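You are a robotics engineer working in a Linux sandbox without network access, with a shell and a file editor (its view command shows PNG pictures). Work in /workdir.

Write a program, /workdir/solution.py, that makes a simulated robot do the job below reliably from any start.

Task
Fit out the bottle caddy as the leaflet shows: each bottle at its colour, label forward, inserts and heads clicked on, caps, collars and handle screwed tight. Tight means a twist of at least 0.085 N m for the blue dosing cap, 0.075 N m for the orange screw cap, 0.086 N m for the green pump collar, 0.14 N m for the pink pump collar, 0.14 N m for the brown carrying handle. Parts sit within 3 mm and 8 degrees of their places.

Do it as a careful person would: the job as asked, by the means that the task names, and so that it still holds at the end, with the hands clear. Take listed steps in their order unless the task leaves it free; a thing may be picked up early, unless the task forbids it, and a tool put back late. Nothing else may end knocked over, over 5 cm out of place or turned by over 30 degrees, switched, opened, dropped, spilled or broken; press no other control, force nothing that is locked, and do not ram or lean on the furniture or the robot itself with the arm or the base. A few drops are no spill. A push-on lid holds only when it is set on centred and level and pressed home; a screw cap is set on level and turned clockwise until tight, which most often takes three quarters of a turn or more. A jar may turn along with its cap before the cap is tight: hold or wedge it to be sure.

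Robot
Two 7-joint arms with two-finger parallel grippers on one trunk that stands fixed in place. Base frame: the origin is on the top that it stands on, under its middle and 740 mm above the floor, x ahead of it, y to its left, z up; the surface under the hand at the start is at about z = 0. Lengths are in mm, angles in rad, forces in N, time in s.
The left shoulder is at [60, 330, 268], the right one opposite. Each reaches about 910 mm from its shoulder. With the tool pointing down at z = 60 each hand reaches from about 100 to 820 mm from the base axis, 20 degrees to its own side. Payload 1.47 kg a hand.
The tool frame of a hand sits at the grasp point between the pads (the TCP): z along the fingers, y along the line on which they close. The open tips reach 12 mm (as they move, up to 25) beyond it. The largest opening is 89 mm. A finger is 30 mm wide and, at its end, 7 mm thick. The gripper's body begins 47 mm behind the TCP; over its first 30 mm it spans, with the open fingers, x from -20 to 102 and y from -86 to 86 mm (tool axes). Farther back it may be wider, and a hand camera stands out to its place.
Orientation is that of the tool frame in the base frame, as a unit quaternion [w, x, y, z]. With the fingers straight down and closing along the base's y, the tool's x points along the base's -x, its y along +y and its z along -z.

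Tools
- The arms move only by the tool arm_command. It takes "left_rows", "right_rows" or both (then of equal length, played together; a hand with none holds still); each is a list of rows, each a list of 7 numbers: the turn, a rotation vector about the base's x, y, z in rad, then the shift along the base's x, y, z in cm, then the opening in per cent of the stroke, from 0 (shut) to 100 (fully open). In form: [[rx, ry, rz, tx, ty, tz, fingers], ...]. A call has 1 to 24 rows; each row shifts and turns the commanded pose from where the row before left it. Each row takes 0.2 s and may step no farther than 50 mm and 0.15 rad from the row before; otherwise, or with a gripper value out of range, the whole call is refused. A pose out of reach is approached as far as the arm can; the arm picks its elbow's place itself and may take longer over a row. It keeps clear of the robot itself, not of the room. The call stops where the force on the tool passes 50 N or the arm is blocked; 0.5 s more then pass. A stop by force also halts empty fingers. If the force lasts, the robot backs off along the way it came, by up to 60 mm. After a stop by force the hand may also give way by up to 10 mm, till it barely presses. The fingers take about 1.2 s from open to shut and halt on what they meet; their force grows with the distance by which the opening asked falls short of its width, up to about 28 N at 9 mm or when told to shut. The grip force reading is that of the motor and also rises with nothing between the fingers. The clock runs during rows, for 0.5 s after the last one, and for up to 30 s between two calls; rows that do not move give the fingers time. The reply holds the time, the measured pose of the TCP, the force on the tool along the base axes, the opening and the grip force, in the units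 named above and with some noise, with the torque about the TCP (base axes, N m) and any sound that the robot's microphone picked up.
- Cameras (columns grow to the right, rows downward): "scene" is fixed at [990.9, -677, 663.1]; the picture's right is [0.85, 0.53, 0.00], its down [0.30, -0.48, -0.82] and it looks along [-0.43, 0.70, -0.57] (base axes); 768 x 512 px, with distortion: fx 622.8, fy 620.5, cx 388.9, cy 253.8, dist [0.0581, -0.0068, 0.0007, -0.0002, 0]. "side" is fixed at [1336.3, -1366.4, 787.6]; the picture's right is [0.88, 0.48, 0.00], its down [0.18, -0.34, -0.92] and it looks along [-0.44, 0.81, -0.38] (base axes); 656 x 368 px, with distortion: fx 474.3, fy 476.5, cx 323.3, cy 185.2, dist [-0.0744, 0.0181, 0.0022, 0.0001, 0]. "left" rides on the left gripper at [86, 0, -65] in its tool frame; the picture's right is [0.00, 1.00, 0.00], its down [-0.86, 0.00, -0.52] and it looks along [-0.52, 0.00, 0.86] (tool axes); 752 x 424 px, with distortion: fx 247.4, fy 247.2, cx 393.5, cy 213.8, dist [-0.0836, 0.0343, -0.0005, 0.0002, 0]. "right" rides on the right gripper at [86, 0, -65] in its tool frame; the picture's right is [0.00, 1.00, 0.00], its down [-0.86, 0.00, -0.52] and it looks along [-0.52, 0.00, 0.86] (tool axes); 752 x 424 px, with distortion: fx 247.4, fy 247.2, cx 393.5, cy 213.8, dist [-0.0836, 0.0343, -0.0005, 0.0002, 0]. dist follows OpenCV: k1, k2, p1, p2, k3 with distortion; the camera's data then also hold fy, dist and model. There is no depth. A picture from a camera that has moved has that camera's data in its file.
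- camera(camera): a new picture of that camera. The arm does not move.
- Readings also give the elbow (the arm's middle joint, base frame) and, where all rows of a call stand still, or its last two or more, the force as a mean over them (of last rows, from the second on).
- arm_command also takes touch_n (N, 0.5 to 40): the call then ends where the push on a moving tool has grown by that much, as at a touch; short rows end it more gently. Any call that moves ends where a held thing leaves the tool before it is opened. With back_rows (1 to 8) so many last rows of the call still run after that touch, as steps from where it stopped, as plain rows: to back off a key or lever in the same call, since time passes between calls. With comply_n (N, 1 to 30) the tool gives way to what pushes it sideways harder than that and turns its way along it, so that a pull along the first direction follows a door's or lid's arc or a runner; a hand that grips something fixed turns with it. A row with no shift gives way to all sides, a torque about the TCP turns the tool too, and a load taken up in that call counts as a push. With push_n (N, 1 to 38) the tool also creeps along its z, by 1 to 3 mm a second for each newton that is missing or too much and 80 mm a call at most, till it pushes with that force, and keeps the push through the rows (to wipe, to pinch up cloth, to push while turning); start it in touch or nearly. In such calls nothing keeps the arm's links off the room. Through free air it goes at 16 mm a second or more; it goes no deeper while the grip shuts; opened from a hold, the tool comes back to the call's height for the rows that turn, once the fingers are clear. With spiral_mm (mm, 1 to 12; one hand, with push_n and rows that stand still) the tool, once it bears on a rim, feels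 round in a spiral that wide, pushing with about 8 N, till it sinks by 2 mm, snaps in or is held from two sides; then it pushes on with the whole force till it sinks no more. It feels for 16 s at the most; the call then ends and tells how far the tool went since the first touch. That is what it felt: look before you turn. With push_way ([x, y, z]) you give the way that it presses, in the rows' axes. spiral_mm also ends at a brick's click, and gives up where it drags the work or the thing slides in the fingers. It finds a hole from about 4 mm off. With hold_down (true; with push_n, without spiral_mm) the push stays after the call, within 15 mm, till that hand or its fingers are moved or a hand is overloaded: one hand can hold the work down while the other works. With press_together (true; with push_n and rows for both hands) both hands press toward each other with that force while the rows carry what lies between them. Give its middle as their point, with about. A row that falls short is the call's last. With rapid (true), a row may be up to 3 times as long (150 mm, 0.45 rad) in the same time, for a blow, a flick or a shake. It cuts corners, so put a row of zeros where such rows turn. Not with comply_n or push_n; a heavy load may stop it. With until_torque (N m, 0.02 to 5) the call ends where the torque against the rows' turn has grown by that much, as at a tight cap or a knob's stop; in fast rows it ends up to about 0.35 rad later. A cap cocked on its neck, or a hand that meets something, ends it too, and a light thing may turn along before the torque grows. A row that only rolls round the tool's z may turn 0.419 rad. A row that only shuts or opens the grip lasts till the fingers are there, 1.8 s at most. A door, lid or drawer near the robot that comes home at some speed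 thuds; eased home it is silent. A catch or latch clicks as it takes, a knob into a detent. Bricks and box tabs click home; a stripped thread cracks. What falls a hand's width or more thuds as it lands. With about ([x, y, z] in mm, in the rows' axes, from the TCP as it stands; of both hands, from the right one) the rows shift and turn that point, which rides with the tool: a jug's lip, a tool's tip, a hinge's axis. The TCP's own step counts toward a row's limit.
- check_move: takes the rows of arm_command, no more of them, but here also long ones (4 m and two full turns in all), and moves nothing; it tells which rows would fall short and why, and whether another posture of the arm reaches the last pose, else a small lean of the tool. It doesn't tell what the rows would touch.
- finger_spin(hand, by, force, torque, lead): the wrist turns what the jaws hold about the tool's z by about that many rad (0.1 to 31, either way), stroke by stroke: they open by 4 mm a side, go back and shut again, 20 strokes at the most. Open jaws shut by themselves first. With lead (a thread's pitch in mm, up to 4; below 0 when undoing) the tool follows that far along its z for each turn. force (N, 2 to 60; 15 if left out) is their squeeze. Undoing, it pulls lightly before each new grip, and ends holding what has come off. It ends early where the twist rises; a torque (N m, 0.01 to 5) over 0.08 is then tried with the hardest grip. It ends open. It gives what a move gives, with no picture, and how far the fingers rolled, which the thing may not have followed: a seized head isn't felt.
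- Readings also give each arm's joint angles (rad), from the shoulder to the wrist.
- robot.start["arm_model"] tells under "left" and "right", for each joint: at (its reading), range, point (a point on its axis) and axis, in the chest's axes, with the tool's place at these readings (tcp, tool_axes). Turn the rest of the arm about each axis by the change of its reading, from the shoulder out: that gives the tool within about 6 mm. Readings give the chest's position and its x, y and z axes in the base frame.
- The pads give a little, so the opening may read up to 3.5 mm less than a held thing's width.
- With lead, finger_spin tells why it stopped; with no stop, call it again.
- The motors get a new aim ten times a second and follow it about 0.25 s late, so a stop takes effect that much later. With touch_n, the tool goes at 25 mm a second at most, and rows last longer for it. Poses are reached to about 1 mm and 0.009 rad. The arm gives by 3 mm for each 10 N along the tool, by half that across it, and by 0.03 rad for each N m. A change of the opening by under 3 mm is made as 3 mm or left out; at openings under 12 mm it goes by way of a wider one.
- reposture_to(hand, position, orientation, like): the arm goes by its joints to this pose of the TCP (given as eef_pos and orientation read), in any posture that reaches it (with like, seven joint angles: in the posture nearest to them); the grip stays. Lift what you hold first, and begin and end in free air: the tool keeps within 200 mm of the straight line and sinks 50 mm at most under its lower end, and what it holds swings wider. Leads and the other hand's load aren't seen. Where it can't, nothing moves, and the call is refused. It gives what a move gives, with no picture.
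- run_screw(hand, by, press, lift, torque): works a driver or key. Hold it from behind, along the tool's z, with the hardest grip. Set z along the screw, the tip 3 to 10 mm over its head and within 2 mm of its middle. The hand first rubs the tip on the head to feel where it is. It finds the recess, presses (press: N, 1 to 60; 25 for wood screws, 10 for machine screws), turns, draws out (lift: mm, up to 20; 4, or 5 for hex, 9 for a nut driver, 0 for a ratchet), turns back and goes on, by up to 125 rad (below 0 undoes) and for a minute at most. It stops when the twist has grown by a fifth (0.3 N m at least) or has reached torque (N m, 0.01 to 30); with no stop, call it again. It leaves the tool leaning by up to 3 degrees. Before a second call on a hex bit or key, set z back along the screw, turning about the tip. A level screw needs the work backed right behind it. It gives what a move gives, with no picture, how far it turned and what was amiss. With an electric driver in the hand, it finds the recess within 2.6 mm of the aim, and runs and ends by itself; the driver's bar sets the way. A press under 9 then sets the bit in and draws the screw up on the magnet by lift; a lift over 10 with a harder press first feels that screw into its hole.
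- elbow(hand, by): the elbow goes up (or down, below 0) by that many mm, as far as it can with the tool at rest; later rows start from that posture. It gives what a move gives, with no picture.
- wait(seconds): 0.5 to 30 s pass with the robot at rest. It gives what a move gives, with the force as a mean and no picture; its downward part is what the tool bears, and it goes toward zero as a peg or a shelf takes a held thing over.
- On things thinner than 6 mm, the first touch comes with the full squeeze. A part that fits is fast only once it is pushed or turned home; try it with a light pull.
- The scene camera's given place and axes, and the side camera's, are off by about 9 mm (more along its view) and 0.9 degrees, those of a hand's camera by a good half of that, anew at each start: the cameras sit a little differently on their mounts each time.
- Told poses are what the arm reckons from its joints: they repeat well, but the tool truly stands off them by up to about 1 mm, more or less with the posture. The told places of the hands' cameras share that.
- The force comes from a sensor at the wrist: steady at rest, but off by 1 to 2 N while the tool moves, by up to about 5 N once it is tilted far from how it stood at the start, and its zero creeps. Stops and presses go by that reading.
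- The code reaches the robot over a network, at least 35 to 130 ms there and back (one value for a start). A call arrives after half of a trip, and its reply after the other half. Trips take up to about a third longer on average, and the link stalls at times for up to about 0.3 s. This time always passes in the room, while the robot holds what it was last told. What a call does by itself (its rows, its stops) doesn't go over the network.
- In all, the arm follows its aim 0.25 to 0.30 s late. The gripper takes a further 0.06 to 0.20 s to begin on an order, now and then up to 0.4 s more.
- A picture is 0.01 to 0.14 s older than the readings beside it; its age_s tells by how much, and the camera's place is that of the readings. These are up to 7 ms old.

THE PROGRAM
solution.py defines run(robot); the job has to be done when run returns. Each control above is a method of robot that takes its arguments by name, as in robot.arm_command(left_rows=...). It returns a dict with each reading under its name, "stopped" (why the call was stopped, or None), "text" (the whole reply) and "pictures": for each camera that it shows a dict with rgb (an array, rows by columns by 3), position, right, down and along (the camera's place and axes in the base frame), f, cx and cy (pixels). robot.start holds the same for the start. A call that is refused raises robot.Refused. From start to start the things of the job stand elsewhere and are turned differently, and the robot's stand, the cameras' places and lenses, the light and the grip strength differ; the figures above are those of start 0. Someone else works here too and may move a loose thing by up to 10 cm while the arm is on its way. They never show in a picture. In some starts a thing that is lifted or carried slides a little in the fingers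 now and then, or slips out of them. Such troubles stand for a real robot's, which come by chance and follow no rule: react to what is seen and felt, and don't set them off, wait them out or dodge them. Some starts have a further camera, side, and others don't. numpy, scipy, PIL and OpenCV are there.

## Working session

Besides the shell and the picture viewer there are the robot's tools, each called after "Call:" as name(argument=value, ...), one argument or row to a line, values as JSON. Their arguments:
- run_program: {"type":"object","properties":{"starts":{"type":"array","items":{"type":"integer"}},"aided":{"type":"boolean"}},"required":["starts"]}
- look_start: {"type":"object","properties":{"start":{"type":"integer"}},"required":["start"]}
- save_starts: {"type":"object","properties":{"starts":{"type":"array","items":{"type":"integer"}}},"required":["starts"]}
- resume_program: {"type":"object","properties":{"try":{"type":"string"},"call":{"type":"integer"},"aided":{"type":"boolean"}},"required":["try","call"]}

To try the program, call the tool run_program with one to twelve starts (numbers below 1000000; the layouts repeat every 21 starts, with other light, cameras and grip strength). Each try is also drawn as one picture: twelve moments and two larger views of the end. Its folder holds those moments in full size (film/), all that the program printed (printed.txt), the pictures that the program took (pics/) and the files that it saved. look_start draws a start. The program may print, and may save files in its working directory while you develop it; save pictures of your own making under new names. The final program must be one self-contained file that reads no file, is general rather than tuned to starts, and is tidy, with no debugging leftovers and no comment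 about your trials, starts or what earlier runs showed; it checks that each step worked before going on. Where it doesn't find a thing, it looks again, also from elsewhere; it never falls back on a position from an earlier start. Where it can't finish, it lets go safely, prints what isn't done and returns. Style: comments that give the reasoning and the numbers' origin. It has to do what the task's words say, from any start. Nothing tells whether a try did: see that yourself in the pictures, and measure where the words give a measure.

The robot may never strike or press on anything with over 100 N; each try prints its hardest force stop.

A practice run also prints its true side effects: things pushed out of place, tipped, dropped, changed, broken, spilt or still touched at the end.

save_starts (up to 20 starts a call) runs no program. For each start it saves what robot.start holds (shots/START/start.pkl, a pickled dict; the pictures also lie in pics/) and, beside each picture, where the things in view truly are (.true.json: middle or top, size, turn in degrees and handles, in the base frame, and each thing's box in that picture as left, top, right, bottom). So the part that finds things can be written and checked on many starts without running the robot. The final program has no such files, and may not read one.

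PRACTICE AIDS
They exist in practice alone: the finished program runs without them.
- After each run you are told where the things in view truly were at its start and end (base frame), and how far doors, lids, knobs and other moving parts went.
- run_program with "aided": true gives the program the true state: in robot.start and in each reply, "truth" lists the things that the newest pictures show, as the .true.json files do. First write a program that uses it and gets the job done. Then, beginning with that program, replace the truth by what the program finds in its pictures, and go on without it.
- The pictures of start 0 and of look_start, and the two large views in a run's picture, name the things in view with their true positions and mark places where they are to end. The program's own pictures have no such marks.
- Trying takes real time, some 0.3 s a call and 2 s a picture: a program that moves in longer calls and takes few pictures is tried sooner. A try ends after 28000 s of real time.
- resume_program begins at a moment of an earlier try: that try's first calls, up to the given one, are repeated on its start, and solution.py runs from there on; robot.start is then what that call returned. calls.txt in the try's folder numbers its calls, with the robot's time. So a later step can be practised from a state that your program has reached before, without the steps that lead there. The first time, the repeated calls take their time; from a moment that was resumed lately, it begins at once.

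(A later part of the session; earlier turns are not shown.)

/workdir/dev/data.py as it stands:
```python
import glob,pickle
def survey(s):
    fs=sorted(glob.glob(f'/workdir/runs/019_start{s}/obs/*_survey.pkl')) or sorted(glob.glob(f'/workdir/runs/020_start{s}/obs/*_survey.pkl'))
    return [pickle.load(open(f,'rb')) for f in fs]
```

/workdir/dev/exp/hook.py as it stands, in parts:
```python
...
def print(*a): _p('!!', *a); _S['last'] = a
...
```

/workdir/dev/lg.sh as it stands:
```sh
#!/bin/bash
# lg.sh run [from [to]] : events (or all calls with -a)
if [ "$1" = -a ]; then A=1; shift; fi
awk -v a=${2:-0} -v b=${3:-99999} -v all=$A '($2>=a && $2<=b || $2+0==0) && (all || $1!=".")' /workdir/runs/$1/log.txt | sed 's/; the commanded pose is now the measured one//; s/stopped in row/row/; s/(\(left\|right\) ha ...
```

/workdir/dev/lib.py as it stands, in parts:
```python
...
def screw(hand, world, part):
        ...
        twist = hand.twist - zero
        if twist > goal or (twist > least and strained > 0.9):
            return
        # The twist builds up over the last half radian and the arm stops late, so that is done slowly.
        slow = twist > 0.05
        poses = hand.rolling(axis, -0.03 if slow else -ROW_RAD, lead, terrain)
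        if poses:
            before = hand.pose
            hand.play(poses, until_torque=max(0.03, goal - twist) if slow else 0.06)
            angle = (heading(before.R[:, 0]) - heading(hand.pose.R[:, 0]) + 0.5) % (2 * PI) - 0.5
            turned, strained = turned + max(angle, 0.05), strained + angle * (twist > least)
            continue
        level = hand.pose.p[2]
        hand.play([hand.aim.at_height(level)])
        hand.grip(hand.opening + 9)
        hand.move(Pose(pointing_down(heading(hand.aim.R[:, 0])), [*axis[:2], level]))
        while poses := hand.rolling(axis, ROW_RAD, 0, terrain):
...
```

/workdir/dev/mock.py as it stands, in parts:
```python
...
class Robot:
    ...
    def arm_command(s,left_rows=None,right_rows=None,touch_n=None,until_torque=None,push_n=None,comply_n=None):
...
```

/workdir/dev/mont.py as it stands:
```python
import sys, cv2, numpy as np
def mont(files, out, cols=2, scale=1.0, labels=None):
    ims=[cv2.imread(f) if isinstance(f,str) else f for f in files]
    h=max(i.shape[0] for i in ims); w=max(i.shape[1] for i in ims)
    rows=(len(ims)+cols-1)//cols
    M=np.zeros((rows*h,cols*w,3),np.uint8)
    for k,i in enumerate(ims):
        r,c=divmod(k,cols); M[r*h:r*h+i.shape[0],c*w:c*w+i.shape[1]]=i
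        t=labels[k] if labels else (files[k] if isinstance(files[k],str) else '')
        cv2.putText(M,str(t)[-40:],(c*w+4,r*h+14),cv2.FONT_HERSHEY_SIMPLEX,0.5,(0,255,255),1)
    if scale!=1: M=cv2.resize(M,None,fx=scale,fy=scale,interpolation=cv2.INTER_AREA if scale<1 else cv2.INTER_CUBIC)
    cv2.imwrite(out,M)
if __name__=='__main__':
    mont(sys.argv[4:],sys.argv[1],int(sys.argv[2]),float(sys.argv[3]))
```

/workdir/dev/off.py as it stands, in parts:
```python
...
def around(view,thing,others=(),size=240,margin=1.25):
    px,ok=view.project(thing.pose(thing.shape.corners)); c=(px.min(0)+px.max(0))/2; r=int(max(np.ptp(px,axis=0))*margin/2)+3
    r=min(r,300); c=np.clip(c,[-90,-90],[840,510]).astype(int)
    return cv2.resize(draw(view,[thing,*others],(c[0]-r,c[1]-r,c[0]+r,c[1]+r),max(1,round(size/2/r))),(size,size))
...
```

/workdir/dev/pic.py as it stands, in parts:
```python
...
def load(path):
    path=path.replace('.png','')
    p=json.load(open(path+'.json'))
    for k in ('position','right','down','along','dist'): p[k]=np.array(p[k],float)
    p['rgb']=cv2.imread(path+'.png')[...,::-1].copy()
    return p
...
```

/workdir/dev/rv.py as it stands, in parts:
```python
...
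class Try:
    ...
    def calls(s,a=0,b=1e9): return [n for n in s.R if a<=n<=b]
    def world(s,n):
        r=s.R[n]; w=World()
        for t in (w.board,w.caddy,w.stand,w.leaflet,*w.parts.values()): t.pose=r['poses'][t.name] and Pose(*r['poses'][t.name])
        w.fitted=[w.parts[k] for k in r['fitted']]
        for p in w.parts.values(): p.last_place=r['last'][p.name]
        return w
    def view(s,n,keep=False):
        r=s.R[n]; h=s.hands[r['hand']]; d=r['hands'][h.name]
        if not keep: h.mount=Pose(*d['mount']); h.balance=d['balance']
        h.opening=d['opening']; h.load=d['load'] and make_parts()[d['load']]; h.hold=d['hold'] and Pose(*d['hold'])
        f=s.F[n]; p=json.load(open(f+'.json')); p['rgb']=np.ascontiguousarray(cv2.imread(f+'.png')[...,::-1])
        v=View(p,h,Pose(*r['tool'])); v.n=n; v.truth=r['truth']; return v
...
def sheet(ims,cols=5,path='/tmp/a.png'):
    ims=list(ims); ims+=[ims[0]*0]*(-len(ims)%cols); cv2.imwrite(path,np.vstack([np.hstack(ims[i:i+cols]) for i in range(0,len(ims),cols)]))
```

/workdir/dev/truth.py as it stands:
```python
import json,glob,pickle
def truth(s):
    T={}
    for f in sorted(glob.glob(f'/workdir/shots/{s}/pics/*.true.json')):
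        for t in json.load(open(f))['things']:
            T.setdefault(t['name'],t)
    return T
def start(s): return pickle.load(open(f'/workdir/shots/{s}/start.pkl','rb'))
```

```bash
cd /workdir/dev; ./lg.sh 025_start2 | tail -n +18 | grep -v "^> \(let_go\|fasten\)" | head -70
```

```text
< 62 89s search blue insert board 0.55 [647.7 -265.2 8.1] t0.4 y-0.3 err[0.7 0.8 -0.3] t0/0 y90/-69
< 62 89s search orange insert board 0.49 [584.0 -34.0 7.9] t1.4 y0.1 err[0.9 0.8 -0.0] t1/0 y90/-139
## 62 89s blue bottle cpu 57
< 62 89s best_plan blue bottle right lean 0>0 width 44 open 58 cpu 57
> 62 89s swing_to left
> 65 124s pick blue bottle
< 74 133s refit blue bottle 0.55 nv2 [402.9 -377.1 6.8] t0.0 y-1.6 err[1.0 0.9 -1.1] t0/0 y88/90
< 79 139s refit blue bottle 0.51 nv3 [402.9 -376.7 6.5] t0.1 y-0.3 err[1.0 1.2 -1.5] t0/0 y90/90
< 82 142s check_load right 0.46>0.51 d[0.5 -0.2 -0.9] r[0.0 -1.3 -2.0] err[1.1 1.2 -1.6] t0/0 y88/90
> 82 142s place right
< 90 153s check_load right 0.70>0.69 d[-0.1 -0.2 -0.1] r[0.1 -0.3 0.7] err[1.0 0.3 -1.5] t0/0 y-100/-99
< 90 153s refit_caddy True [402.5 -82.1 8.0] t0.0 y169.6 err[0.4 1.0 -0.0] t0/0 y-100/-100
< 95 157s check_load right 0.73>0.73 d[0.1 -0.1 -0.1] r[0.2 -0.2 0.0] err[1.2 0.6 -1.9] t0/0 y-100/-99
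< 95 157s refit_caddy True [402.4 -82.1 8.0] t0.0 y169.6 err[0.4 0.9 -0.0] t0/0 y-100/-100
> 98 170s fasten right
> 99 171s let_go right
< 112 184s refit_caddy True [403.2 -82.2 8.0] t0.0 y169.8 err[1.2 0.8 -0.0] t0/0 y-100/-100
< 112 184s refit blue bottle 0.70 nv3 [424.6 36.0 14.9] t0.0 y169.9 err[1.4 1.0 -1.0] t0/0 y-100/-100
< 112 184s look_over right blue bottle 0.2 -1.1 lean 0.0 turn 0.1 err[1.4 1.0 -1.0] t0/0 y-100/-100
## 112 184s green bottle cpu 59
< 112 184s best_plan green bottle right lean 0>0 width 44 open 58 cpu 59
> 112 184s pick green bottle
< 121 197s refit green bottle 0.68 nv2 [526.0 -255.7 6.2] t0.0 y-80.7 err[0.0 1.2 -1.7] t0/0 y9/9
< 126 203s refit green bottle 0.59 nv3 [525.9 -255.7 6.2] t0.0 y-80.8 err[-0.1 1.1 -1.7] t0/0 y9/9
< 129 206s check_load right 0.49>0.50 d[-0.1 -0.2 -0.2] r[-0.1 -0.4 1.5] err[-0.1 1.1 -1.6] t0/0 y9/9
> 129 206s place right
< 136 214s check_load right 0.69>0.69 d[-0.1 0.2 -0.1] r[0.0 -0.1 -0.8] err[0.5 1.4 -1.1] t0/0 y-100/-100
< 136 214s refit_caddy True [403.0 -82.0 8.0] t0.0 y169.6 err[0.9 1.1 -0.0] t0/0 y-100/-100
< 141 218s check_load right 0.64>0.65 d[-0.1 0.1 -0.1] r[0.2 -0.2 -0.7] err[1.2 0.9 -1.5] t0/0 y-101/-101
< 141 218s refit_caddy True [403.1 -82.0 8.0] t0.0 y169.6 err[1.0 1.0 -0.0] t0/0 y-100/-100
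> 145 233s fasten right
> 146 234s let_go right
< 160 252s refit_caddy True [403.0 -82.2 8.0] t0.0 y169.7 err[1.0 0.8 -0.0] t0/0 y-100/-100
< 160 252s refit green bottle 0.66 nv3 [412.5 -33.4 14.5] t0.0 y170.6 err[1.3 0.7 -1.4] t0/0 y-99/-100
< 160 252s look_over right green bottle 0.6 -1.5 lean 0.0 turn 0.9 err[1.3 0.7 -1.4] t0/0 y-99/-100
## 160 252s orange bottle cpu 61
< 160 252s best_plan orange bottle right lean 0>0 width 44 open 58 cpu 61
> 160 252s pick orange bottle
< 163 259s refit blue cap 0.17 nv1 [572.5 -386.5 6.4] t0.0 y-0.4 err[0.5 1.5 -2.4] t0/0 y90/-50
!! 163 259s orange bottle: the blue cap is not where it was
> 163 259s recover orange bottle
> 163 259s review
> 172 272s swing_to right
< 177 278s refit_caddy True [402.0 -81.9 8.0] t0.0 y169.8 err[-0.1 1.1 -0.0] t0/0 y-100/-100
< 177 278s search blue cap board 0.45 [573.1 -386.9 6.4] t0.3 y-0.5 err[1.2 1.2 -2.4] t0/0 y90/-50
< 177 278s best_plan orange bottle right lean 0>0 width 44 open 58 cpu 63
> 177 278s pick orange bottle
< 180 285s refit blue cap 0.15 nv1 [572.6 -386.7 6.1] t0.0 y-0.5 err[0.6 1.3 -2.7] t0/0 y90/-50
!! 180 285s orange bottle: the blue cap is not where it was
!! 180 285s Giving up: the orange bottle could not be fitted.
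!! 181 287s Not done: orange bottle, pink bottle, brown handle, blue cap, orange cap, pink collar, green collar, pink pump, green pump, pink head, green head, blue insert
```

```bash
cd /workdir/dev; ./lg.sh 025_start6 330 | grep -v "^> \(let_go\|fasten\)" | head -90
```

```text
< 333 439s refit orange insert 0.69 nv3 [523.6 -62.7 7.2] t0.0 y-0.1 err[-0.4 -0.7 -0.7] t0/0 y90/51
< 336 441s check_load right 0.58>0.60 d[0.1 0.0 -0.6] r[0.0 -1.1 -0.0] err[-0.3 -0.7 -0.6] t0/0 y90/51
> 336 441s place right
< 343 448s check_load right 0.56>0.54 d[0.1 0.0 0.1] r[-0.0 0.2 -0.0] err[-0.3 -0.3 -0.4] t0/1 y105/66
< 343 448s refit_caddy True [424.7 -71.0 8.0] t0.0 y-0.0 err[-0.2 -1.0 0.0] t0/0 y90/90
< 343 448s refit_bottle orange bottle 0.70 [424.3 -20.2 15.0] t0.0 y-1.3 err[-0.6 -0.2 -0.9] t0/0 y89/89
< 348 451s check_load right 0.51>0.54 d[0.1 0.0 -0.0] r[-0.1 -0.5 -0.0] err[-0.4 -0.8 -0.7] t0/1 y105/66
< 348 451s refit_caddy True [424.7 -71.0 8.0] t0.0 y-0.1 err[-0.3 -1.0 0.0] t0/0 y90/90
< 348 451s refit_bottle orange bottle 0.67 [424.3 -20.1 15.0] t0.0 y-0.7 err[-0.6 -0.2 -0.9] t0/0 y89/89
> 351 459s fasten right
> 351 459s press right
> 353 463s let_go right
< 366 474s refit_caddy True [424.5 -70.8 8.0] t0.0 y-0.1 err[-0.4 -0.8 0.0] t0/0 y90/90
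< 366 474s refit_bottle orange bottle 0.50 [424.6 -20.2 15.0] t0.0 y-0.4 err[-0.3 -0.2 -0.9] t0/0 y90/90
< 366 474s refit orange insert 0.51 nv3 [424.6 -20.8 107.1] t2.7 y-0.0 err[-0.4 -0.3 -0.8] t3/0 y90/66
< 366 474s look_over right orange insert 0.2 -0.9 lean 2.7 turn 0.0 err[-0.4 -0.3 -0.8] t3/0 y90/66
## 366 474s blue cap cpu 73
< 366 474s best_plan blue cap right lean 1>0 width 36 open 50 cpu 73
> 366 474s pick blue cap
< 375 485s refit blue cap 0.70 nv2 [567.1 -457.9 7.5] t0.0 y-1.5 err[0.1 -0.9 -1.3] t0/0 y89/-69
< 380 490s refit blue cap 0.69 nv3 [567.2 -457.9 7.4] t0.0 y-1.5 err[0.2 -0.9 -1.4] t0/0 y89/-69
< 383 492s check_load right 0.35>0.40 d[-0.1 -0.0 0.5] r[0.4 -2.4 0.0] err[-0.1 -0.5 -1.4] t0/1 y89/-69
> 383 492s place right
< 390 500s check_load right 0.74>0.75 d[0.8 0.2 -0.3] r[0.1 -3.7 -0.0] err[0.2 -0.0 -1.3] t0/1 y120/-38
< 390 500s refit_caddy True [425.1 -71.0 8.0] t0.0 y-0.0 err[0.2 -1.0 0.0] t0/0 y90/90
< 390 500s refit_bottle blue bottle 0.63 [425.2 -190.9 14.7] t0.0 y0.3 err[-0.7 -0.9 -1.3] t0/0 y90/90
< 395 504s check_load right 0.75>0.72 d[0.5 -0.0 -0.2] r[0.5 -3.1 0.0] err[-0.3 -0.2 -1.2] t0/1 y120/-37
< 395 504s refit_caddy True [425.0 -70.9 8.0] t0.0 y0.0 err[0.1 -0.9 0.0] t0/0 y90/90
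< 395 504s refit_bottle blue bottle 0.65 [424.9 -190.9 14.7] t0.0 y1.0 err[-1.0 -0.9 -1.3] t0/0 y91/90
> 399 513s fasten right
> 399 513s screw right blue cap
!! 480 634s blue cap: the right arm stopped: row 4 : the held thing left the tool
> 480 634s recover blue cap
> 480 634s let_go right
> 483 638s review
< 496 654s refit_caddy False [425.0 -70.9 8.0] t0.0 y0.0 err[8.1 -23.9 0.0] t0/0 y90/83
< 496 654s refit blue cap 0.02 nv4 [425.1 -190.8 108.7] t0.0 y30.3 err[21.1 -23.8 4.9] t0/0 y120/-39
< 496 654s search blue cap board 0.02 [369.5 -183.0 23.3] t90.4 y-8.2 err[-40.4 -2.0 -95.8] t90/0 y-157/-39
> 496 654s survey
> 509 671s swing_to right
> 534 706s swing_to left
< 551 726s refit_caddy True [417.5 -47.8 8.0] t0.0 y-6.6 err[0.6 -0.8 -0.0] t0/0 y83/83
< 551 726s search blue cap board 0.00 [371.7 -147.7 23.4] t89.8 y127.7 err[-46.0 26.1 -95.5] t90/0 y-116/-39
!! 551 726s blue cap: the blue cap was not found
!! 551 726s Giving up: the blue cap could not be fitted.
> 551 726s swing_to left
!! 554 742s Not done: brown handle, blue cap, orange cap, pink collar, green collar, pink pump, green pump, pink head, green head.
```

```bash
cd /workdir/dev; ./lg.sh -a 025_start6 396 482 | sed 's/until_torque/ut/; s/the torque against the turn grew by as much as was asked/TQ/' | cut -c1-140 | head -100
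```

```text
. 396 506s r arm 5 [426.1 -190.6 152.8] F [-0.2 -0.4 0.2] Tz0.000 o36.8 j1 1.31 j7 0.30 
. 397 507s r arm 5 [425.4 -190.0 153.6] F [-0.3 -0.5 0.2] Tz0.000 o36.8 j1 1.31 j7 0.30 
. 398 509s r arm 5 [426.1 -189.9 152.8] F [0.0 -0.6 0.2] Tz0.010 o36.8 j1 1.31 j7 0.29 
. 399 513s r arm 24 {'touch_n': 2} [426.5 -189.9 141.9] F [-0.1 -0.7 0.7] Tz0.000 o36.8 j1 1.32 j7 0.28 row 18 : TOUCH; the commanded pose n
> 399 513s fasten right
> 399 513s screw right blue cap
. 400 518s r arm 18 {'ut': 0.06} [425.8 -190.2 140.4] F [-2.8 -0.3 0.6] Tz0.010 o36.8 j1 0.94 j7 2.71 
. 401 519s r arm 1 [425.9 -190.2 140.4] F [-2.7 -0.2 0.5] Tz0.010 o36.8 j1 0.94 j7 2.71 
. 402 520s r arm 1 [426.4 -189.7 140.0] F [-0.2 -0.4 0.2] Tz0.000 o46.0 j1 0.94 j7 2.72 
. 403 521s r arm 1 [426.3 -189.5 140.0] F [-0.2 -0.5 0.3] Tz0.000 o46.0 j1 0.94 j7 2.72 
. 404 526s r arm 24 [426.9 -189.3 139.5] F [-0.1 -0.4 0.3] Tz0.000 o46.0 j1 1.44 j7 -0.50 
. 405 531s r arm 18 [426.6 -189.5 139.8] F [0.0 -0.5 0.3] Tz0.010 o46.0 j1 1.82 j7 -2.65 
. 406 532s r arm 1 [426.4 -189.5 139.7] F [-0.2 -0.4 0.7] Tz0.000 o36.8 j1 1.82 j7 -2.64 
. 407 533s r arm 1 [426.5 -189.3 139.7] F [-0.6 -0.5 2.8] Tz0.000 o36.8 j1 1.83 j7 -2.64 
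. 408 540s r arm 24 {'ut': 0.06} [426.0 -190.0 137.9] F [-3.3 -0.2 6.2] Tz0.000 o36.8 j1 1.28 j7 0.27 
. 409 544s r arm 18 {'ut': 0.06} [426.9 -189.3 136.6] F [-2.0 -1.1 5.3] Tz0.020 o36.8 j1 0.94 j7 2.71 
. 410 545s r arm 1 [426.8 -189.5 136.6] F [-1.0 0.2 4.4] Tz0.020 o36.8 j1 0.94 j7 2.71 
. 411 546s r arm 1 [426.8 -189.6 136.6] F [-0.2 -0.6 0.2] Tz0.010 o45.6 j1 0.94 j7 2.71 
. 412 547s r arm 1 [426.2 -190.3 134.2] F [-0.1 -0.4 0.3] Tz0.000 o45.6 j1 0.94 j7 2.71 
. 413 553s r arm 24 [426.5 -189.9 134.3] F [-0.1 -0.5 0.3] Tz0.000 o45.6 j1 1.27 j7 -0.58 
. 414 557s r arm 17 [426.8 -189.9 134.8] F [-0.1 -0.6 0.3] Tz0.000 o45.6 j1 1.70 j7 -2.71 
. 415 558s r arm 1 [426.9 -189.8 135.0] F [-0.2 -0.6 0.5] Tz0.000 o36.8 j1 1.70 j7 -2.71 
. 416 559s r arm 1 [427.0 -189.7 134.9] F [-0.8 -0.8 2.8] Tz0.000 o36.8 j1 1.70 j7 -2.71 
. 417 566s r arm 24 {'ut': 0.06} [426.6 -189.4 133.2] F [-3.2 -0.1 6.3] Tz0.020 o36.8 j1 1.13 j7 0.36 
. 418 568s r arm 17 {'ut': 0.06} [426.8 -189.6 133.0] F [-0.9 -0.9 1.5] Tz-0.010 o36.8 j1 1.04 j7 0.89 row 6 : the torque grew by the amount
. 419 569s r arm 13 {'ut': 0.06} [426.6 -189.5 133.0] F [-0.3 -1.0 0.4] Tz-0.010 o36.8 j1 1.00 j7 1.07 row 3 : the torque grew by the amount
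. 420 570s r arm 12 {'ut': 0.06} [426.7 -189.5 132.9] F [-0.2 -0.6 0.3] Tz0.000 o36.8 j1 0.98 j7 1.18 row 3 : the torque grew by the amount 
. 421 571s r arm 11 {'ut': 0.06} [426.6 -189.3 132.9] F [0.3 -1.1 0.3] Tz0.000 o36.8 j1 0.96 j7 1.24 row 2 : the torque grew by the amount a
. 422 572s r arm 11 {'ut': 0.06} [426.2 -189.3 132.9] F [-1.2 0.2 0.4] Tz0.020 o36.8 j1 0.94 j7 1.33 row 3 : the torque grew by the amount a
. 423 573s r arm 10 {'ut': 0.06} [427.2 -190.1 133.1] F [0.3 -1.8 0.8] Tz0.020 o36.8 j1 0.92 j7 1.41 row 3 : the torque grew by the amount a
. 424 574s r arm 9 {'ut': 0.06} [426.5 -189.8 133.4] F [-0.6 -0.1 0.4] Tz0.010 o36.8 j1 0.90 j7 1.50 row 3 : the torque grew by the amount a
. 425 575s r arm 9 {'ut': 0.06} [426.3 -189.8 133.4] F [-0.1 -0.5 0.2] Tz0.000 o36.8 j1 0.88 j7 1.56 row 2 : the torque grew by the amount a
. 426 576s r arm 8 {'ut': 0.06} [426.4 -190.0 133.6] F [0.1 -1.6 0.7] Tz0.010 o36.8 j1 0.86 j7 1.64 row 2 : the torque grew by the amount as
. 427 577s r arm 8 {'ut': 0.06} [426.2 -189.8 133.6] F [-0.3 -0.2 0.2] Tz0.000 o36.8 j1 0.85 j7 1.71 row 2 : the torque grew by the amount a
. 428 578s r arm 7 {'ut': 0.06} [426.1 -189.8 133.6] F [-0.3 0.0 0.2] Tz0.000 o36.8 j1 0.84 j7 1.74 row 2 : the torque grew by the amount as
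. 429 579s r arm 7 {'ut': 0.06} [426.0 -189.7 133.5] F [-0.5 0.0 0.2] Tz0.010 o36.8 j1 0.83 j7 1.77 row 2 : the torque grew by the amount as
. 430 580s r arm 7 {'ut': 0.06} [425.9 -189.3 133.2] F [0.0 0.8 0.1] Tz0.000 o36.8 j1 0.81 j7 1.80 row 2 : the torque grew by the amount ask
. 431 580s r arm 6 {'ut': 0.06} [425.9 -189.5 133.3] F [0.1 -1.8 0.7] Tz0.010 o36.8 j1 0.79 j7 1.90 row 3 : the torque grew by the amount as
. 432 582s r arm 6 {'ut': 0.06} [425.9 -188.7 133.6] F [-0.2 2.0 0.2] Tz0.000 o36.8 j1 0.77 j7 1.99 row 3 : the torque grew by the amount as
. 433 582s r arm 5 {'ut': 0.06} [425.7 -188.6 133.6] F [0.4 -2.8 0.7] Tz0.020 o36.8 j1 0.75 j7 2.11 row 3 : the torque grew by the amount as
. 434 583s r arm 4 {'ut': 0.06} [425.4 -188.7 133.7] F [-0.2 -1.0 0.4] Tz0.000 o36.8 j1 0.74 j7 2.13 row 2 : the torque grew by the amount a
. 435 584s r arm 4 {'ut': 0.06} [425.4 -188.6 133.5] F [-0.1 0.3 0.1] Tz0.010 o36.8 j1 0.73 j7 2.19 row 2 : the torque grew by the amount as
. 436 585s r arm 4 {'ut': 0.06} [424.8 -188.7 133.4] F [-1.0 -0.4 1.2] Tz-0.020 o36.8 j1 0.71 j7 2.27 row 2 : the torque grew by the amount 
. 437 586s r arm 3 {'ut': 0.06} [425.0 -188.0 133.8] F [-0.2 1.2 0.5] Tz0.020 o36.8 j1 0.69 j7 2.35 row 3 : the torque grew by the amount as
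. 438 587s r arm 2 {'ut': 0.06} [424.7 -188.2 133.8] F [-0.4 -0.7 0.6] Tz0.000 o36.8 j1 0.68 j7 2.45 row 2 : the torque grew by the amount a
. 439 588s r arm 2 {'ut': 0.06} [425.1 -187.3 133.7] F [0.0 0.7 0.2] Tz0.010 o36.8 j1 0.67 j7 2.48 row 2 : the torque grew by the amount ask
. 440 589s r arm 1 {'ut': 0.06} [425.0 -186.9 133.8] F [-0.5 0.1 0.7] Tz-0.010 o36.8 j1 0.66 j7 2.53 row 1 : the torque grew by the amount a
. 441 590s r arm 1 {'ut': 0.06} [425.4 -187.2 133.8] F [-0.4 -0.7 0.4] Tz-0.010 o36.8 j1 0.65 j7 2.60 row 1 : the torque grew by the amount 
. 442 591s r arm 1 {'ut': 0.06} [425.5 -186.9 133.8] F [0.0 0.4 0.2] Tz0.010 o36.8 j1 0.64 j7 2.64 row 1 : the torque grew by the amount ask
. 443 592s r arm 1 [425.5 -187.0 133.8] F [0.1 0.8 0.2] Tz0.010 o36.8 j1 0.64 j7 2.64 
. 444 593s r arm 1 [425.5 -187.0 133.8] F [0.0 -0.3 0.1] Tz0.000 o45.6 j1 0.64 j7 2.64 
. 445 594s r arm 1 [426.2 -189.7 133.5] F [-0.1 -0.3 0.1] Tz0.000 o45.6 j1 0.64 j7 2.63 
. 446 599s r arm 24 [426.2 -190.6 133.8] F [0.0 -0.4 0.0] Tz0.000 o45.6 j1 0.87 j7 -0.69 
. 447 602s r arm 14 [426.5 -190.7 133.4] F [-0.1 -0.1 0.1] Tz0.000 o45.6 j1 1.06 j7 -2.62 
. 448 604s r arm 1 [426.1 -190.4 133.5] F [-0.2 -0.4 0.3] Tz0.000 o36.8 j1 1.06 j7 -2.62 
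. 449 605s r arm 1 [426.3 -190.3 133.4] F [-0.8 -0.7 2.0] Tz0.000 o36.8 j1 1.06 j7 -2.62 
. 450 606s r arm 24 {'ut': 0.06} [426.4 -190.5 133.5] F [0.8 -0.1 0.2] Tz0.000 o36.8 j1 1.05 j7 -2.61 row 2 : the torque grew by the amount 
. 451 606s r arm 24 {'ut': 0.06} [425.9 -190.4 133.6] F [0.0 0.0 0.6] Tz-0.010 o36.8 j1 1.03 j7 -2.53 row 2 : the torque grew by the amount 
. 452 608s r arm 24 {'ut': 0.06} [426.7 -191.0 133.5] F [0.4 -0.6 0.2] Tz0.010 o36.8 j1 1.01 j7 -2.42 row 3 : the torque grew by the amount 
. 453 608s r arm 24 {'ut': 0.06} [426.2 -191.7 133.5] F [-0.8 -0.3 0.2] Tz0.020 o36.8 j1 0.99 j7 -2.34 row 2 : the torque grew by the amount
. 454 610s r arm 24 {'ut': 0.06} [426.3 -191.4 133.6] F [0.2 -1.4 0.0] Tz0.010 o36.8 j1 0.97 j7 -2.25 row 3 : the torque grew by the amount 
. 455 610s r arm 24 {'ut': 0.06} [426.2 -191.6 133.6] F [-0.3 -0.9 0.0] Tz0.030 o36.8 j1 0.96 j7 -2.22 row 2 : the torque grew by the amount
. 456 611s r arm 24 {'ut': 0.06} [426.2 -191.8 133.6] F [-0.1 -1.1 0.2] Tz0.020 o36.8 j1 0.96 j7 -2.19 row 2 : the torque grew by the amount
. 457 612s r arm 24 {'ut': 0.06} [426.2 -192.0 133.7] F [0.1 -1.1 0.2] Tz0.010 o36.8 j1 0.95 j7 -2.16 row 2 : the torque grew by the amount 
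. 458 613s r arm 24 {'ut': 0.06} [426.2 -192.1 133.7] F [0.1 -1.0 0.2] Tz0.010 o36.8 j1 0.94 j7 -2.13 row 2 : the torque grew by the amount 
. 459 614s r arm 24 {'ut': 0.06} [425.9 -192.3 133.8] F [0.1 -1.2 0.4] Tz0.010 o36.8 j1 0.93 j7 -2.09 row 2 : the torque grew by the amount 
. 460 615s r arm 24 {'ut': 0.06} [426.0 -193.3 133.8] F [-0.1 -1.4 0.3] Tz0.030 o36.8 j1 0.92 j7 -2.02 row 2 : the torque grew by the amount
. 461 616s r arm 24 {'ut': 0.06} [426.0 -193.5 133.8] F [-0.5 -1.4 0.7] Tz0.030 o36.8 j1 0.91 j7 -2.00 row 2 : the torque grew by the amount
. 462 617s r arm 24 {'ut': 0.06} [425.7 -193.7 133.7] F [-0.5 -0.3 0.4] Tz0.010 o36.8 j1 0.90 j7 -1.97 row 2 : the torque grew by the amount
. 463 618s r arm 24 {'ut': 0.06} [425.5 -194.3 133.8] F [0.3 -1.2 0.2] Tz0.010 o36.8 j1 0.89 j7 -1.93 row 2 : the torque grew by the amount 
. 464 619s r arm 24 {'ut': 0.06} [425.4 -194.3 133.8] F [-0.2 0.1 0.0] Tz0.000 o36.8 j1 0.88 j7 -1.90 row 2 : the torque grew by the amount 
. 465 620s r arm 24 {'ut': 0.06} [425.2 -194.7 133.8] F [-0.2 -0.9 0.1] Tz0.020 o36.8 j1 0.87 j7 -1.87 row 2 : the torque grew by the amount
. 466 620s r arm 24 {'ut': 0.06} [425.0 -194.8 133.7] F [-0.3 -0.4 0.2] Tz0.010 o36.8 j1 0.86 j7 -1.85 row 2 : the torque grew by the amount
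. 467 621s r arm 24 {'ut': 0.06} [424.6 -195.0 133.7] F [-0.1 -0.4 0.0] Tz0.010 o36.8 j1 0.85 j7 -1.83 row 2 : the torque grew by the amount
. 468 622s r arm 24 {'ut': 0.06} [424.2 -195.4 133.7] F [-0.2 -0.9 0.2] Tz0.020 o36.8 j1 0.84 j7 -1.80 row 2 : the torque grew by the amount
. 469 623s r arm 24 {'ut': 0.06} [423.9 -195.6 133.7] F [0.0 -0.9 -0.1] Tz0.020 o36.8 j1 0.84 j7 -1.77 row 2 : the torque grew by the amount
. 470 624s r arm 24 {'ut': 0.06} [423.7 -195.9 133.8] F [-0.2 -1.1 0.0] Tz0.020 o36.8 j1 0.83 j7 -1.75 row 2 : the torque grew by the amount
. 471 625s r arm 24 {'ut': 0.06} [423.5 -196.4 133.8] F [-0.1 -1.2 0.4] Tz0.020 o36.8 j1 0.82 j7 -1.72 row 2 : the torque grew by the amount
. 472 626s r arm 24 {'ut': 0.06} [423.2 -196.8 133.9] F [0.0 -1.3 0.3] Tz0.010 o36.8 j1 0.81 j7 -1.69 row 2 : the torque grew by the amount 
. 473 627s r arm 24 {'ut': 0.06} [423.1 -197.1 134.1] F [0.0 -1.5 0.5] Tz0.020 o36.8 j1 0.81 j7 -1.65 row 2 : the torque grew by the amount 
. 474 628s r arm 24 {'ut': 0.06} [422.7 -197.3 134.3] F [-0.1 -1.0 0.2] Tz0.020 o36.4 j1 0.80 j7 -1.61 row 2 : the torque grew by the amount
. 475 628s r arm 24 {'ut': 0.06} [422.5 -197.7 134.4] F [0.0 -1.2 0.3] Tz0.010 o36.4 j1 0.79 j7 -1.58 row 2 : the torque grew by the amount 
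. 476 629s r arm 24 {'ut': 0.06} [422.3 -198.6 134.9] F [0.1 -2.4 1.0] Tz-0.030 o36.0 j1 0.78 j7 -1.54 row 2 : the torque grew by the amount
. 477 630s r arm 24 {'ut': 0.06} [421.4 -197.6 134.9] F [-0.8 0.0 0.4] Tz-0.060 o35.2 j1 0.77 j7 -1.49 row 2 : the torque grew by the amount
. 478 631s r arm 24 {'ut': 0.06} [421.4 -199.4 135.7] F [-0.2 -3.2 2.1] Tz-0.100 o33.6 j1 0.76 j7 -1.41 row 3 : the torque grew by the amoun
. 479 632s r arm 24 {'ut': 0.06} [420.5 -203.0 135.6] F [0.0 -4.1 0.7] Tz0.020 o0.0 j1 0.74 j7 -1.31 row 3 : the torque grew by the amount a
. 480 634s r arm 24 {'ut': 0.06} [414.5 -199.7 135.6] F [-0.4 -3.0 0.3] Tz0.010 o0.0 j1 0.70 j7 -0.88 row 4 : the held thing left the tool
!! 480 634s blue cap: the right arm stopped: row 4 : the held thing left the tool
> 480 634s recover blue cap
> 480 634s let_go right
. 481 635s r arm 1 [414.5 -199.7 135.6] F [-0.3 -3.0 0.4] Tz0.010 o0.0 j1 0.70 j7 -0.88 
. 482 637s r arm 1 [415.3 -200.3 135.8] F [0.5 -3.6 0.0] Tz0.050 o46.8 j1 0.70 j7 -0.87 
```

```bash
cd /workdir/runs/025_start6; ls | head; sed -n '409,412p' calls.txt | cut -c1-600; grep -c . calls.txt
```

```text
calls.txt
film
film.png
first.pkl
log.txt
obs.pkl
pics
printed.txt
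solution.py
409 544.1 s arm_command
410 544.8 s arm_command
411 546.4 s arm_command
412 547.2 s arm_command
554
```

```bash
cd /workdir/dev; ./lg.sh -a 025_start6 300 353 | grep "^\." | cut -c1-150 | awk 'NR<=8 || NR>=40'
```

```text
. 300 402s r arm 1 [424.7 -191.2 158.2] F [-0.2 -0.5 0.2] Tz0.010 o15.6 j1 1.21 j7 0.28 
. 301 402s camera right
. 302 404s r arm 5 [424.9 -191.1 154.4] F [-0.1 -0.5 0.2] Tz0.000 o15.6 j1 1.21 j7 0.28 
. 303 408s r arm 20 {'touch_n': 2} [425.2 -190.9 144.8] F [-0.3 -0.6 0.9] Tz0.010 o15.6 j1 1.22 j7 0.26 row 17 : TOUCH; the commanded pose now lies on
. 304 411s r arm 8 {'push_n': 20, 'comply_n': 2} [425.9 -190.3 144.4] F [-1.9 -1.4 19.5] Tz0.000 o15.6 j1 1.21 j7 0.27 
. 305 413s r arm 8 {'push_n': 30, 'comply_n': 2} [425.9 -190.4 143.5] F [-2.6 -2.3 31.2] Tz0.000 o15.6 j1 1.21 j7 0.27 heard: snap
. 306 415s r arm 8 {'push_n': 1, 'comply_n': 2} [421.1 -192.8 144.5] F [1.2 1.3 2.5] Tz0.010 o15.6 j1 1.19 j7 0.28 
. 307 416s r arm 1 [421.0 -192.8 144.5] F [1.2 1.2 2.7] Tz0.010 o15.6 j1 1.19 j7 0.29 
. 339 445s r arm 1 [375.1 -69.8 144.6] F [0.1 -0.3 0.2] Tz0.000 o11.6 j1 1.38 j7 -0.03 
. 340 445s camera right
. 341 447s r arm 3 [425.7 -19.9 170.9] F [0.1 -0.7 0.1] Tz0.000 o11.6 j1 1.45 j7 -0.17 
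. 342 448s r arm 1 [424.9 -20.0 170.8] F [-0.2 -0.3 0.1] Tz0.010 o11.6 j1 1.45 j7 -0.17 
. 343 448s camera right
. 344 449s r arm 1 [424.9 -20.0 170.7] F [-0.2 -0.4 0.0] Tz0.010 o11.6 j1 1.45 j7 -0.15 
. 345 450s r arm 1 {'touch_n': 6} [424.5 -20.4 160.8] F [0.0 -0.6 0.3] Tz0.000 o11.6 j1 1.44 j7 -0.17 
. 346 450s r arm 1 [423.7 -19.3 158.3] F [0.0 -0.6 0.3] Tz0.000 o11.6 j1 1.44 j7 -0.17 
. 347 451s r arm 1 [423.7 -19.2 158.6] F [0.0 -0.6 0.2] Tz0.000 o11.6 j1 1.44 j7 -0.17 
. 348 451s camera right
. 349 453s r arm 5 [424.6 -20.3 154.5] F [0.1 -0.5 0.3] Tz0.010 o11.6 j1 1.44 j7 -0.18 
. 350 455s r arm 5 [424.3 -19.3 154.6] F [-0.2 -0.5 0.2] Tz0.000 o11.6 j1 1.44 j7 -0.17 
. 351 459s r arm 20 {'touch_n': 2} [424.6 -19.2 145.1] F [-0.1 -0.8 0.7] Tz0.010 o11.6 j1 1.42 j7 -0.19 row 16 : TOUCH; the commanded pose now lies on
. 352 461s r arm 8 {'push_n': 20, 'comply_n': 2} [425.0 -19.9 143.6] F [-1.6 -2.9 19.5] Tz0.010 o11.6 j1 1.42 j7 -0.19 heard: snap
. 353 463s r arm 8 {'push_n': 1, 'comply_n': 2} [422.5 -21.9 144.4] F [0.7 0.1 1.0] Tz0.000 o11.6 j1 1.42 j7 -0.18 
```

```bash
cd /workdir; cat > solution.py <<'E'
import numpy as np
def run(robot):
    def go(row,n=24,**k):
        r=robot.arm_command(right_rows=[row+[100]]*n,**k); return r
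    def show(t,r):
        r=go([0,0,0,0,0,1],1); r=go([0,0,0,0,0,-1],1); print(t,r['right_eef_pos'],r['right_orientation'])
    show('0',None)
    for i in range(4): r=go([0,0,0,0,0,0.004])
    show('z+3.84 (.04)',r)
    for i in range(4): r=go([0,0,0,0,0,0.0067])
    show('z+6.43 (.067)',r)
    for i in range(2): r=go([0,0,0.14,0,0,-0.0067],12); r=go([0,0,-0.14,0,0,-0.0067],12)
    show('z-3.2 with roll',r)
    for i in range(4): r=go([0,0,0.0004,0,0,0])
    show('r+.038',r)
E
```

```text
(no output)
```

Call:
run_program(
  starts=[6],
)

```text
start 6: the program ran to its end; ended at 86 s after 26 calls; force stops 0; side effects: none; picture: runs/026_start6/film.png
truly, at the start (base frame, mm): wooden bottle caddy middle [425.0, -70.0, 33.0], turned 90.0 degrees; blue bottle middle [385.0, -314.0, 58.0], turned -47.0 degrees; green bottle middle [500.0, -285.0, 58.0], turned 90.0 degrees; orange bottle middle [472.0, -416.0, 58.0], turned -111.0 degrees; pink bottle middle [342.0, -233.0, 58.0], turned 175.0 degrees; thin spray pump middle [400.0, 145.0, 71.0], turned 90.0 degrees; thick foam pump middle [604.0, 230.0, 20.0], turned 3.0 degrees; pale blue pour spout middle [507.0, -232.0, 19.0], turned 91.0 degrees; blue dosing cap middle [567.0, -457.0, 24.0], turned -69.0 degrees; pale orange dropper plug middle [524.0, -62.0, 17.0], turned 51.0 degrees; orange screw cap middle [590.0, -212.0, 22.0], turned 90.0 degrees; green pump collar middle [602.0, 65.0, 17.0], turned -14.0 degrees; green spray head middle [559.0, 227.0, 17.0], turned -40.0 degrees; pink pump collar middle [476.0, 165.0, 17.0], turned 118.0 degrees; pink foam head middle [483.0, 225.0, 17.0], turned -5.0 degrees; brown carrying handle middle [636.0, 14.0, 18.0], turned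 67.0 degrees
truly, at the end (base frame, mm): wooden bottle caddy middle [425.0, -70.0, 33.0], turned 90.0 degrees; blue bottle middle [385.0, -314.0, 58.0], turned -47.0 degrees; green bottle middle [500.0, -285.0, 58.0], turned 90.0 degrees; orange bottle middle [472.0, -416.0, 58.0], turned -111.0 degrees; pink bottle middle [342.0, -233.0, 58.0], turned 175.0 degrees; thin spray pump middle [400.0, 145.0, 71.0], turned 90.0 degrees; thick foam pump middle [604.0, 230.0, 20.0], turned 3.0 degrees; pale blue pour spout middle [507.0, -232.0, 19.0], turned 91.0 degrees; blue dosing cap middle [567.0, -457.0, 24.0], turned -69.0 degrees; pale orange dropper plug middle [524.0, -62.0, 17.0], turned 51.0 degrees; orange screw cap middle [590.0, -212.0, 22.0], turned 90.0 degrees; green pump collar middle [602.0, 65.0, 17.0], turned -14.0 degrees; green spray head middle [559.0, 227.0, 17.0], turned -40.0 degrees; pink pump collar middle [476.0, 165.0, 17.0], turned 118.0 degrees; pink foam head middle [483.0, 225.0, 17.0], turned -5.0 degrees; brown carrying handle middle [636.0, 14.0, 18.0], turned 67.0 degrees
0 [362.9, -147.2, 318.7] [0.0, 0.0, 1.0, 0.0]
z+3.84 (.04) [363.0, -147.5, 318.9] [0.0, 0.0, 1.0, 0.0]
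z+6.43 (.067) [362.6, -147.8, 328.7] [0.0, 0.0, 1.0, 0.0]
z-3.2 with roll [362.8, -147.5, 324.1] [0.001, 0.0, 1.0, -0.001]
r+.038 [362.7, -147.2, 323.5] [0.0, -0.017, 1.0, 0.0]
```

```bash
cd /workdir/dev; cat off.py | head -70; python - <<'E'
import json,glob
f=sorted(glob.glob('/workdir/shots/6/pics/*scene*true.json'))[0]
for t in json.load(open(f)): print({k:v for k,v in t.items() if k in('name','size','centre','middle')})
E
```

```text
"""offline helpers: views from saved pictures"""
import sys; sys.path.insert(0,'/workdir/dev')
import subprocess
from lib import *
import lib, pickle, glob, time
from data import survey
from truth import truth
from mont import mont
np.set_printoptions(precision=2,suppress=True,linewidth=200)
class FakeHand:
    def __init__(s,name): s.name=name; s.mount=NOMINAL_MOUNT; s.balance=np.ones(3); s.opening=88.7; s.load=None; s.side=1 if name=='left' else -1
def mkview(p,hands):
    h=hands[p['cam']]; h.opening=float(p['st'][h.name+'_opening'])
    axes=np.column_stack([p['right'],p['down'],p['along']])
    tool=Pose(turn(rotvec(axes)),p['position'])@NOMINAL_MOUNT.inverse()
    return View(p,h,tool)
def load_views(s):
    hands={n:FakeHand(n) for n in('left','right')}
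    return hands,[mkview(p,hands) for p in survey(s)]
def draw(view,things,box=None,s=4,reach=1.5,gain=1.0):
    im=np.clip(view.rgb*view.hand.balance*gain,0,255).astype(np.uint8)[...,::-1]
    if box is None: box=(0,0,752,424)
    l,t,r,b=box; pad=400
    im=cv2.copyMakeBorder(im,pad,pad,pad,pad,cv2.BORDER_CONSTANT)[t+pad:b+pad,l+pad:r+pad]
    im=cv2.resize(im,None,fx=s,fy=s,interpolation=cv2.INTER_CUBIC)
    for th in things:
        e=Edges(view,th,[o for o in things if o is not th],reach)
        if not len(e.points): continue
        d=e.local[:,3:6]@th.pose.R.T*e.local[:,12:13]*0.3
        A=(view.project(e.points-d)[0]-[l,t]+.5)*s; B=(view.project(e.points+d)[0]-[l,t]+.5)*s
        for a,b_,c,o in zip(A,B,e.clarity,e.offset):
            col=(0,255,255) if c>0.4 and abs(o)<1 else (0,0,255)
            cv2.line(im,tuple((a*16).astype(int)),tuple((b_*16).astype(int)),col,1,cv2.LINE_AA,4)
    return im
def around(view,thing,others=(),size=240,margin=1.25):
    px,ok=view.project(thing.pose(thing.shape.corners)); c=(px.min(0)+px.max(0))/2; r=int(max(np.ptp(px,axis=0))*margin/2)+3
    r=min(r,300); c=np.clip(c,[-90,-90],[840,510]).astype(int)
    return cv2.resize(draw(view,[thing,*others],(c[0]-r,c[1]-r,c[0]+r,c[1]+r),max(1,round(size/2/r))),(size,size))
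def calibrated(s):
    hands,views=load_views(s); m,b,c=pickle.load(open(f'/tmp/cal{s}.pkl','rb'))
    for n,h in hands.items(): h.mount,h.balance=m[n]
    return hands,views,Thing('board',BOARD,b),Thing('caddy',CADDY,c)
NAMES={'blue bottle':'blue bottle','green bottle':'green bottle','orange bottle':'orange bottle','pink bottle':'pink bottle','brown handle':'brown carrying handle','blue cap':'blue dosing cap','orange cap':'orange screw cap','pink collar':'pink pump collar','green collar':'green pump collar','pink pump':'thick foam pump','green pump':'thin spray pump','pink head':'pink foam head','green head':'green spray head','blue insert':'pale blue pour spout','orange insert':'pale orange dropper plug'}
def boxmid(p): return p.pose((p.shape.low+p.shape.high)/2)
def save_world(path,w,hands):
    pickle.dump(({t.name:t.pose for t in (w.board,w.caddy,w.stand,w.leaflet,*w.parts.values())},None,{n:(h.mount,h.balance) for n,h in hands.items()}),open(path,'wb'))
def world_of(s):
    hands,views=load_views(s); P,cl,m=pickle.load(open(f'/workdir/dev/cache/w{s}.pkl','rb')); w=World()
    for t in (w.board,w.caddy,w.stand,w.leaflet,*w.parts.values()): t.pose=P[t.name]
    for n,h in hands.items(): h.mount,h.balance=m[n]
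    return w,hands,viewsTraceback (most recent call last):
  File "<stdin>", line 3, in <module>
AttributeError: 'str' object has no attribute 'items'
```

```bash
cd /workdir/dev; python - <<'E'
from rv import *
T=Try('025_start6')
v=T.view(T.calls(366,400)[0])
for k,t in v.truth.items(): print(k,t['size'])
ims=[]
for n in T.calls(366,396):
    v=T.view(n); w=T.world(n); p=w.parts['blue cap']
    th=v.load or p
    if not v.load: p.pose=T.world(T.calls(366,396)[3]).parts['blue cap'].pose
    ims.append(around(v,th,[],300,1.5))
sheet(ims,4)
E
```

```text
wooden bottle caddy [310.0, 70.0, 50.0]
blue bottle [44.0, 44.0, 100.0]
green bottle [44.0, 44.0, 100.0]
orange bottle [44.0, 44.0, 100.0]
pink bottle [44.0, 44.0, 100.0]
thin spray pump [22.0, 22.0, 110.0]
thick foam pump [34.0, 34.0, 110.0]
pale blue pour spout [30.0, 30.0, 21.0]
blue dosing cap [37.0, 37.0, 31.0]
pale orange dropper plug [25.0, 25.0, 18.0]
orange screw cap [32.0, 32.0, 28.0]
green pump collar [29.0, 29.0, 18.0]
green spray head [16.0, 19.0, 18.0]
pink pump collar [41.0, 41.0, 18.0]
pink foam head [26.0, 38.0, 18.0]
brown carrying handle [34.0, 34.0, 152.0]
```

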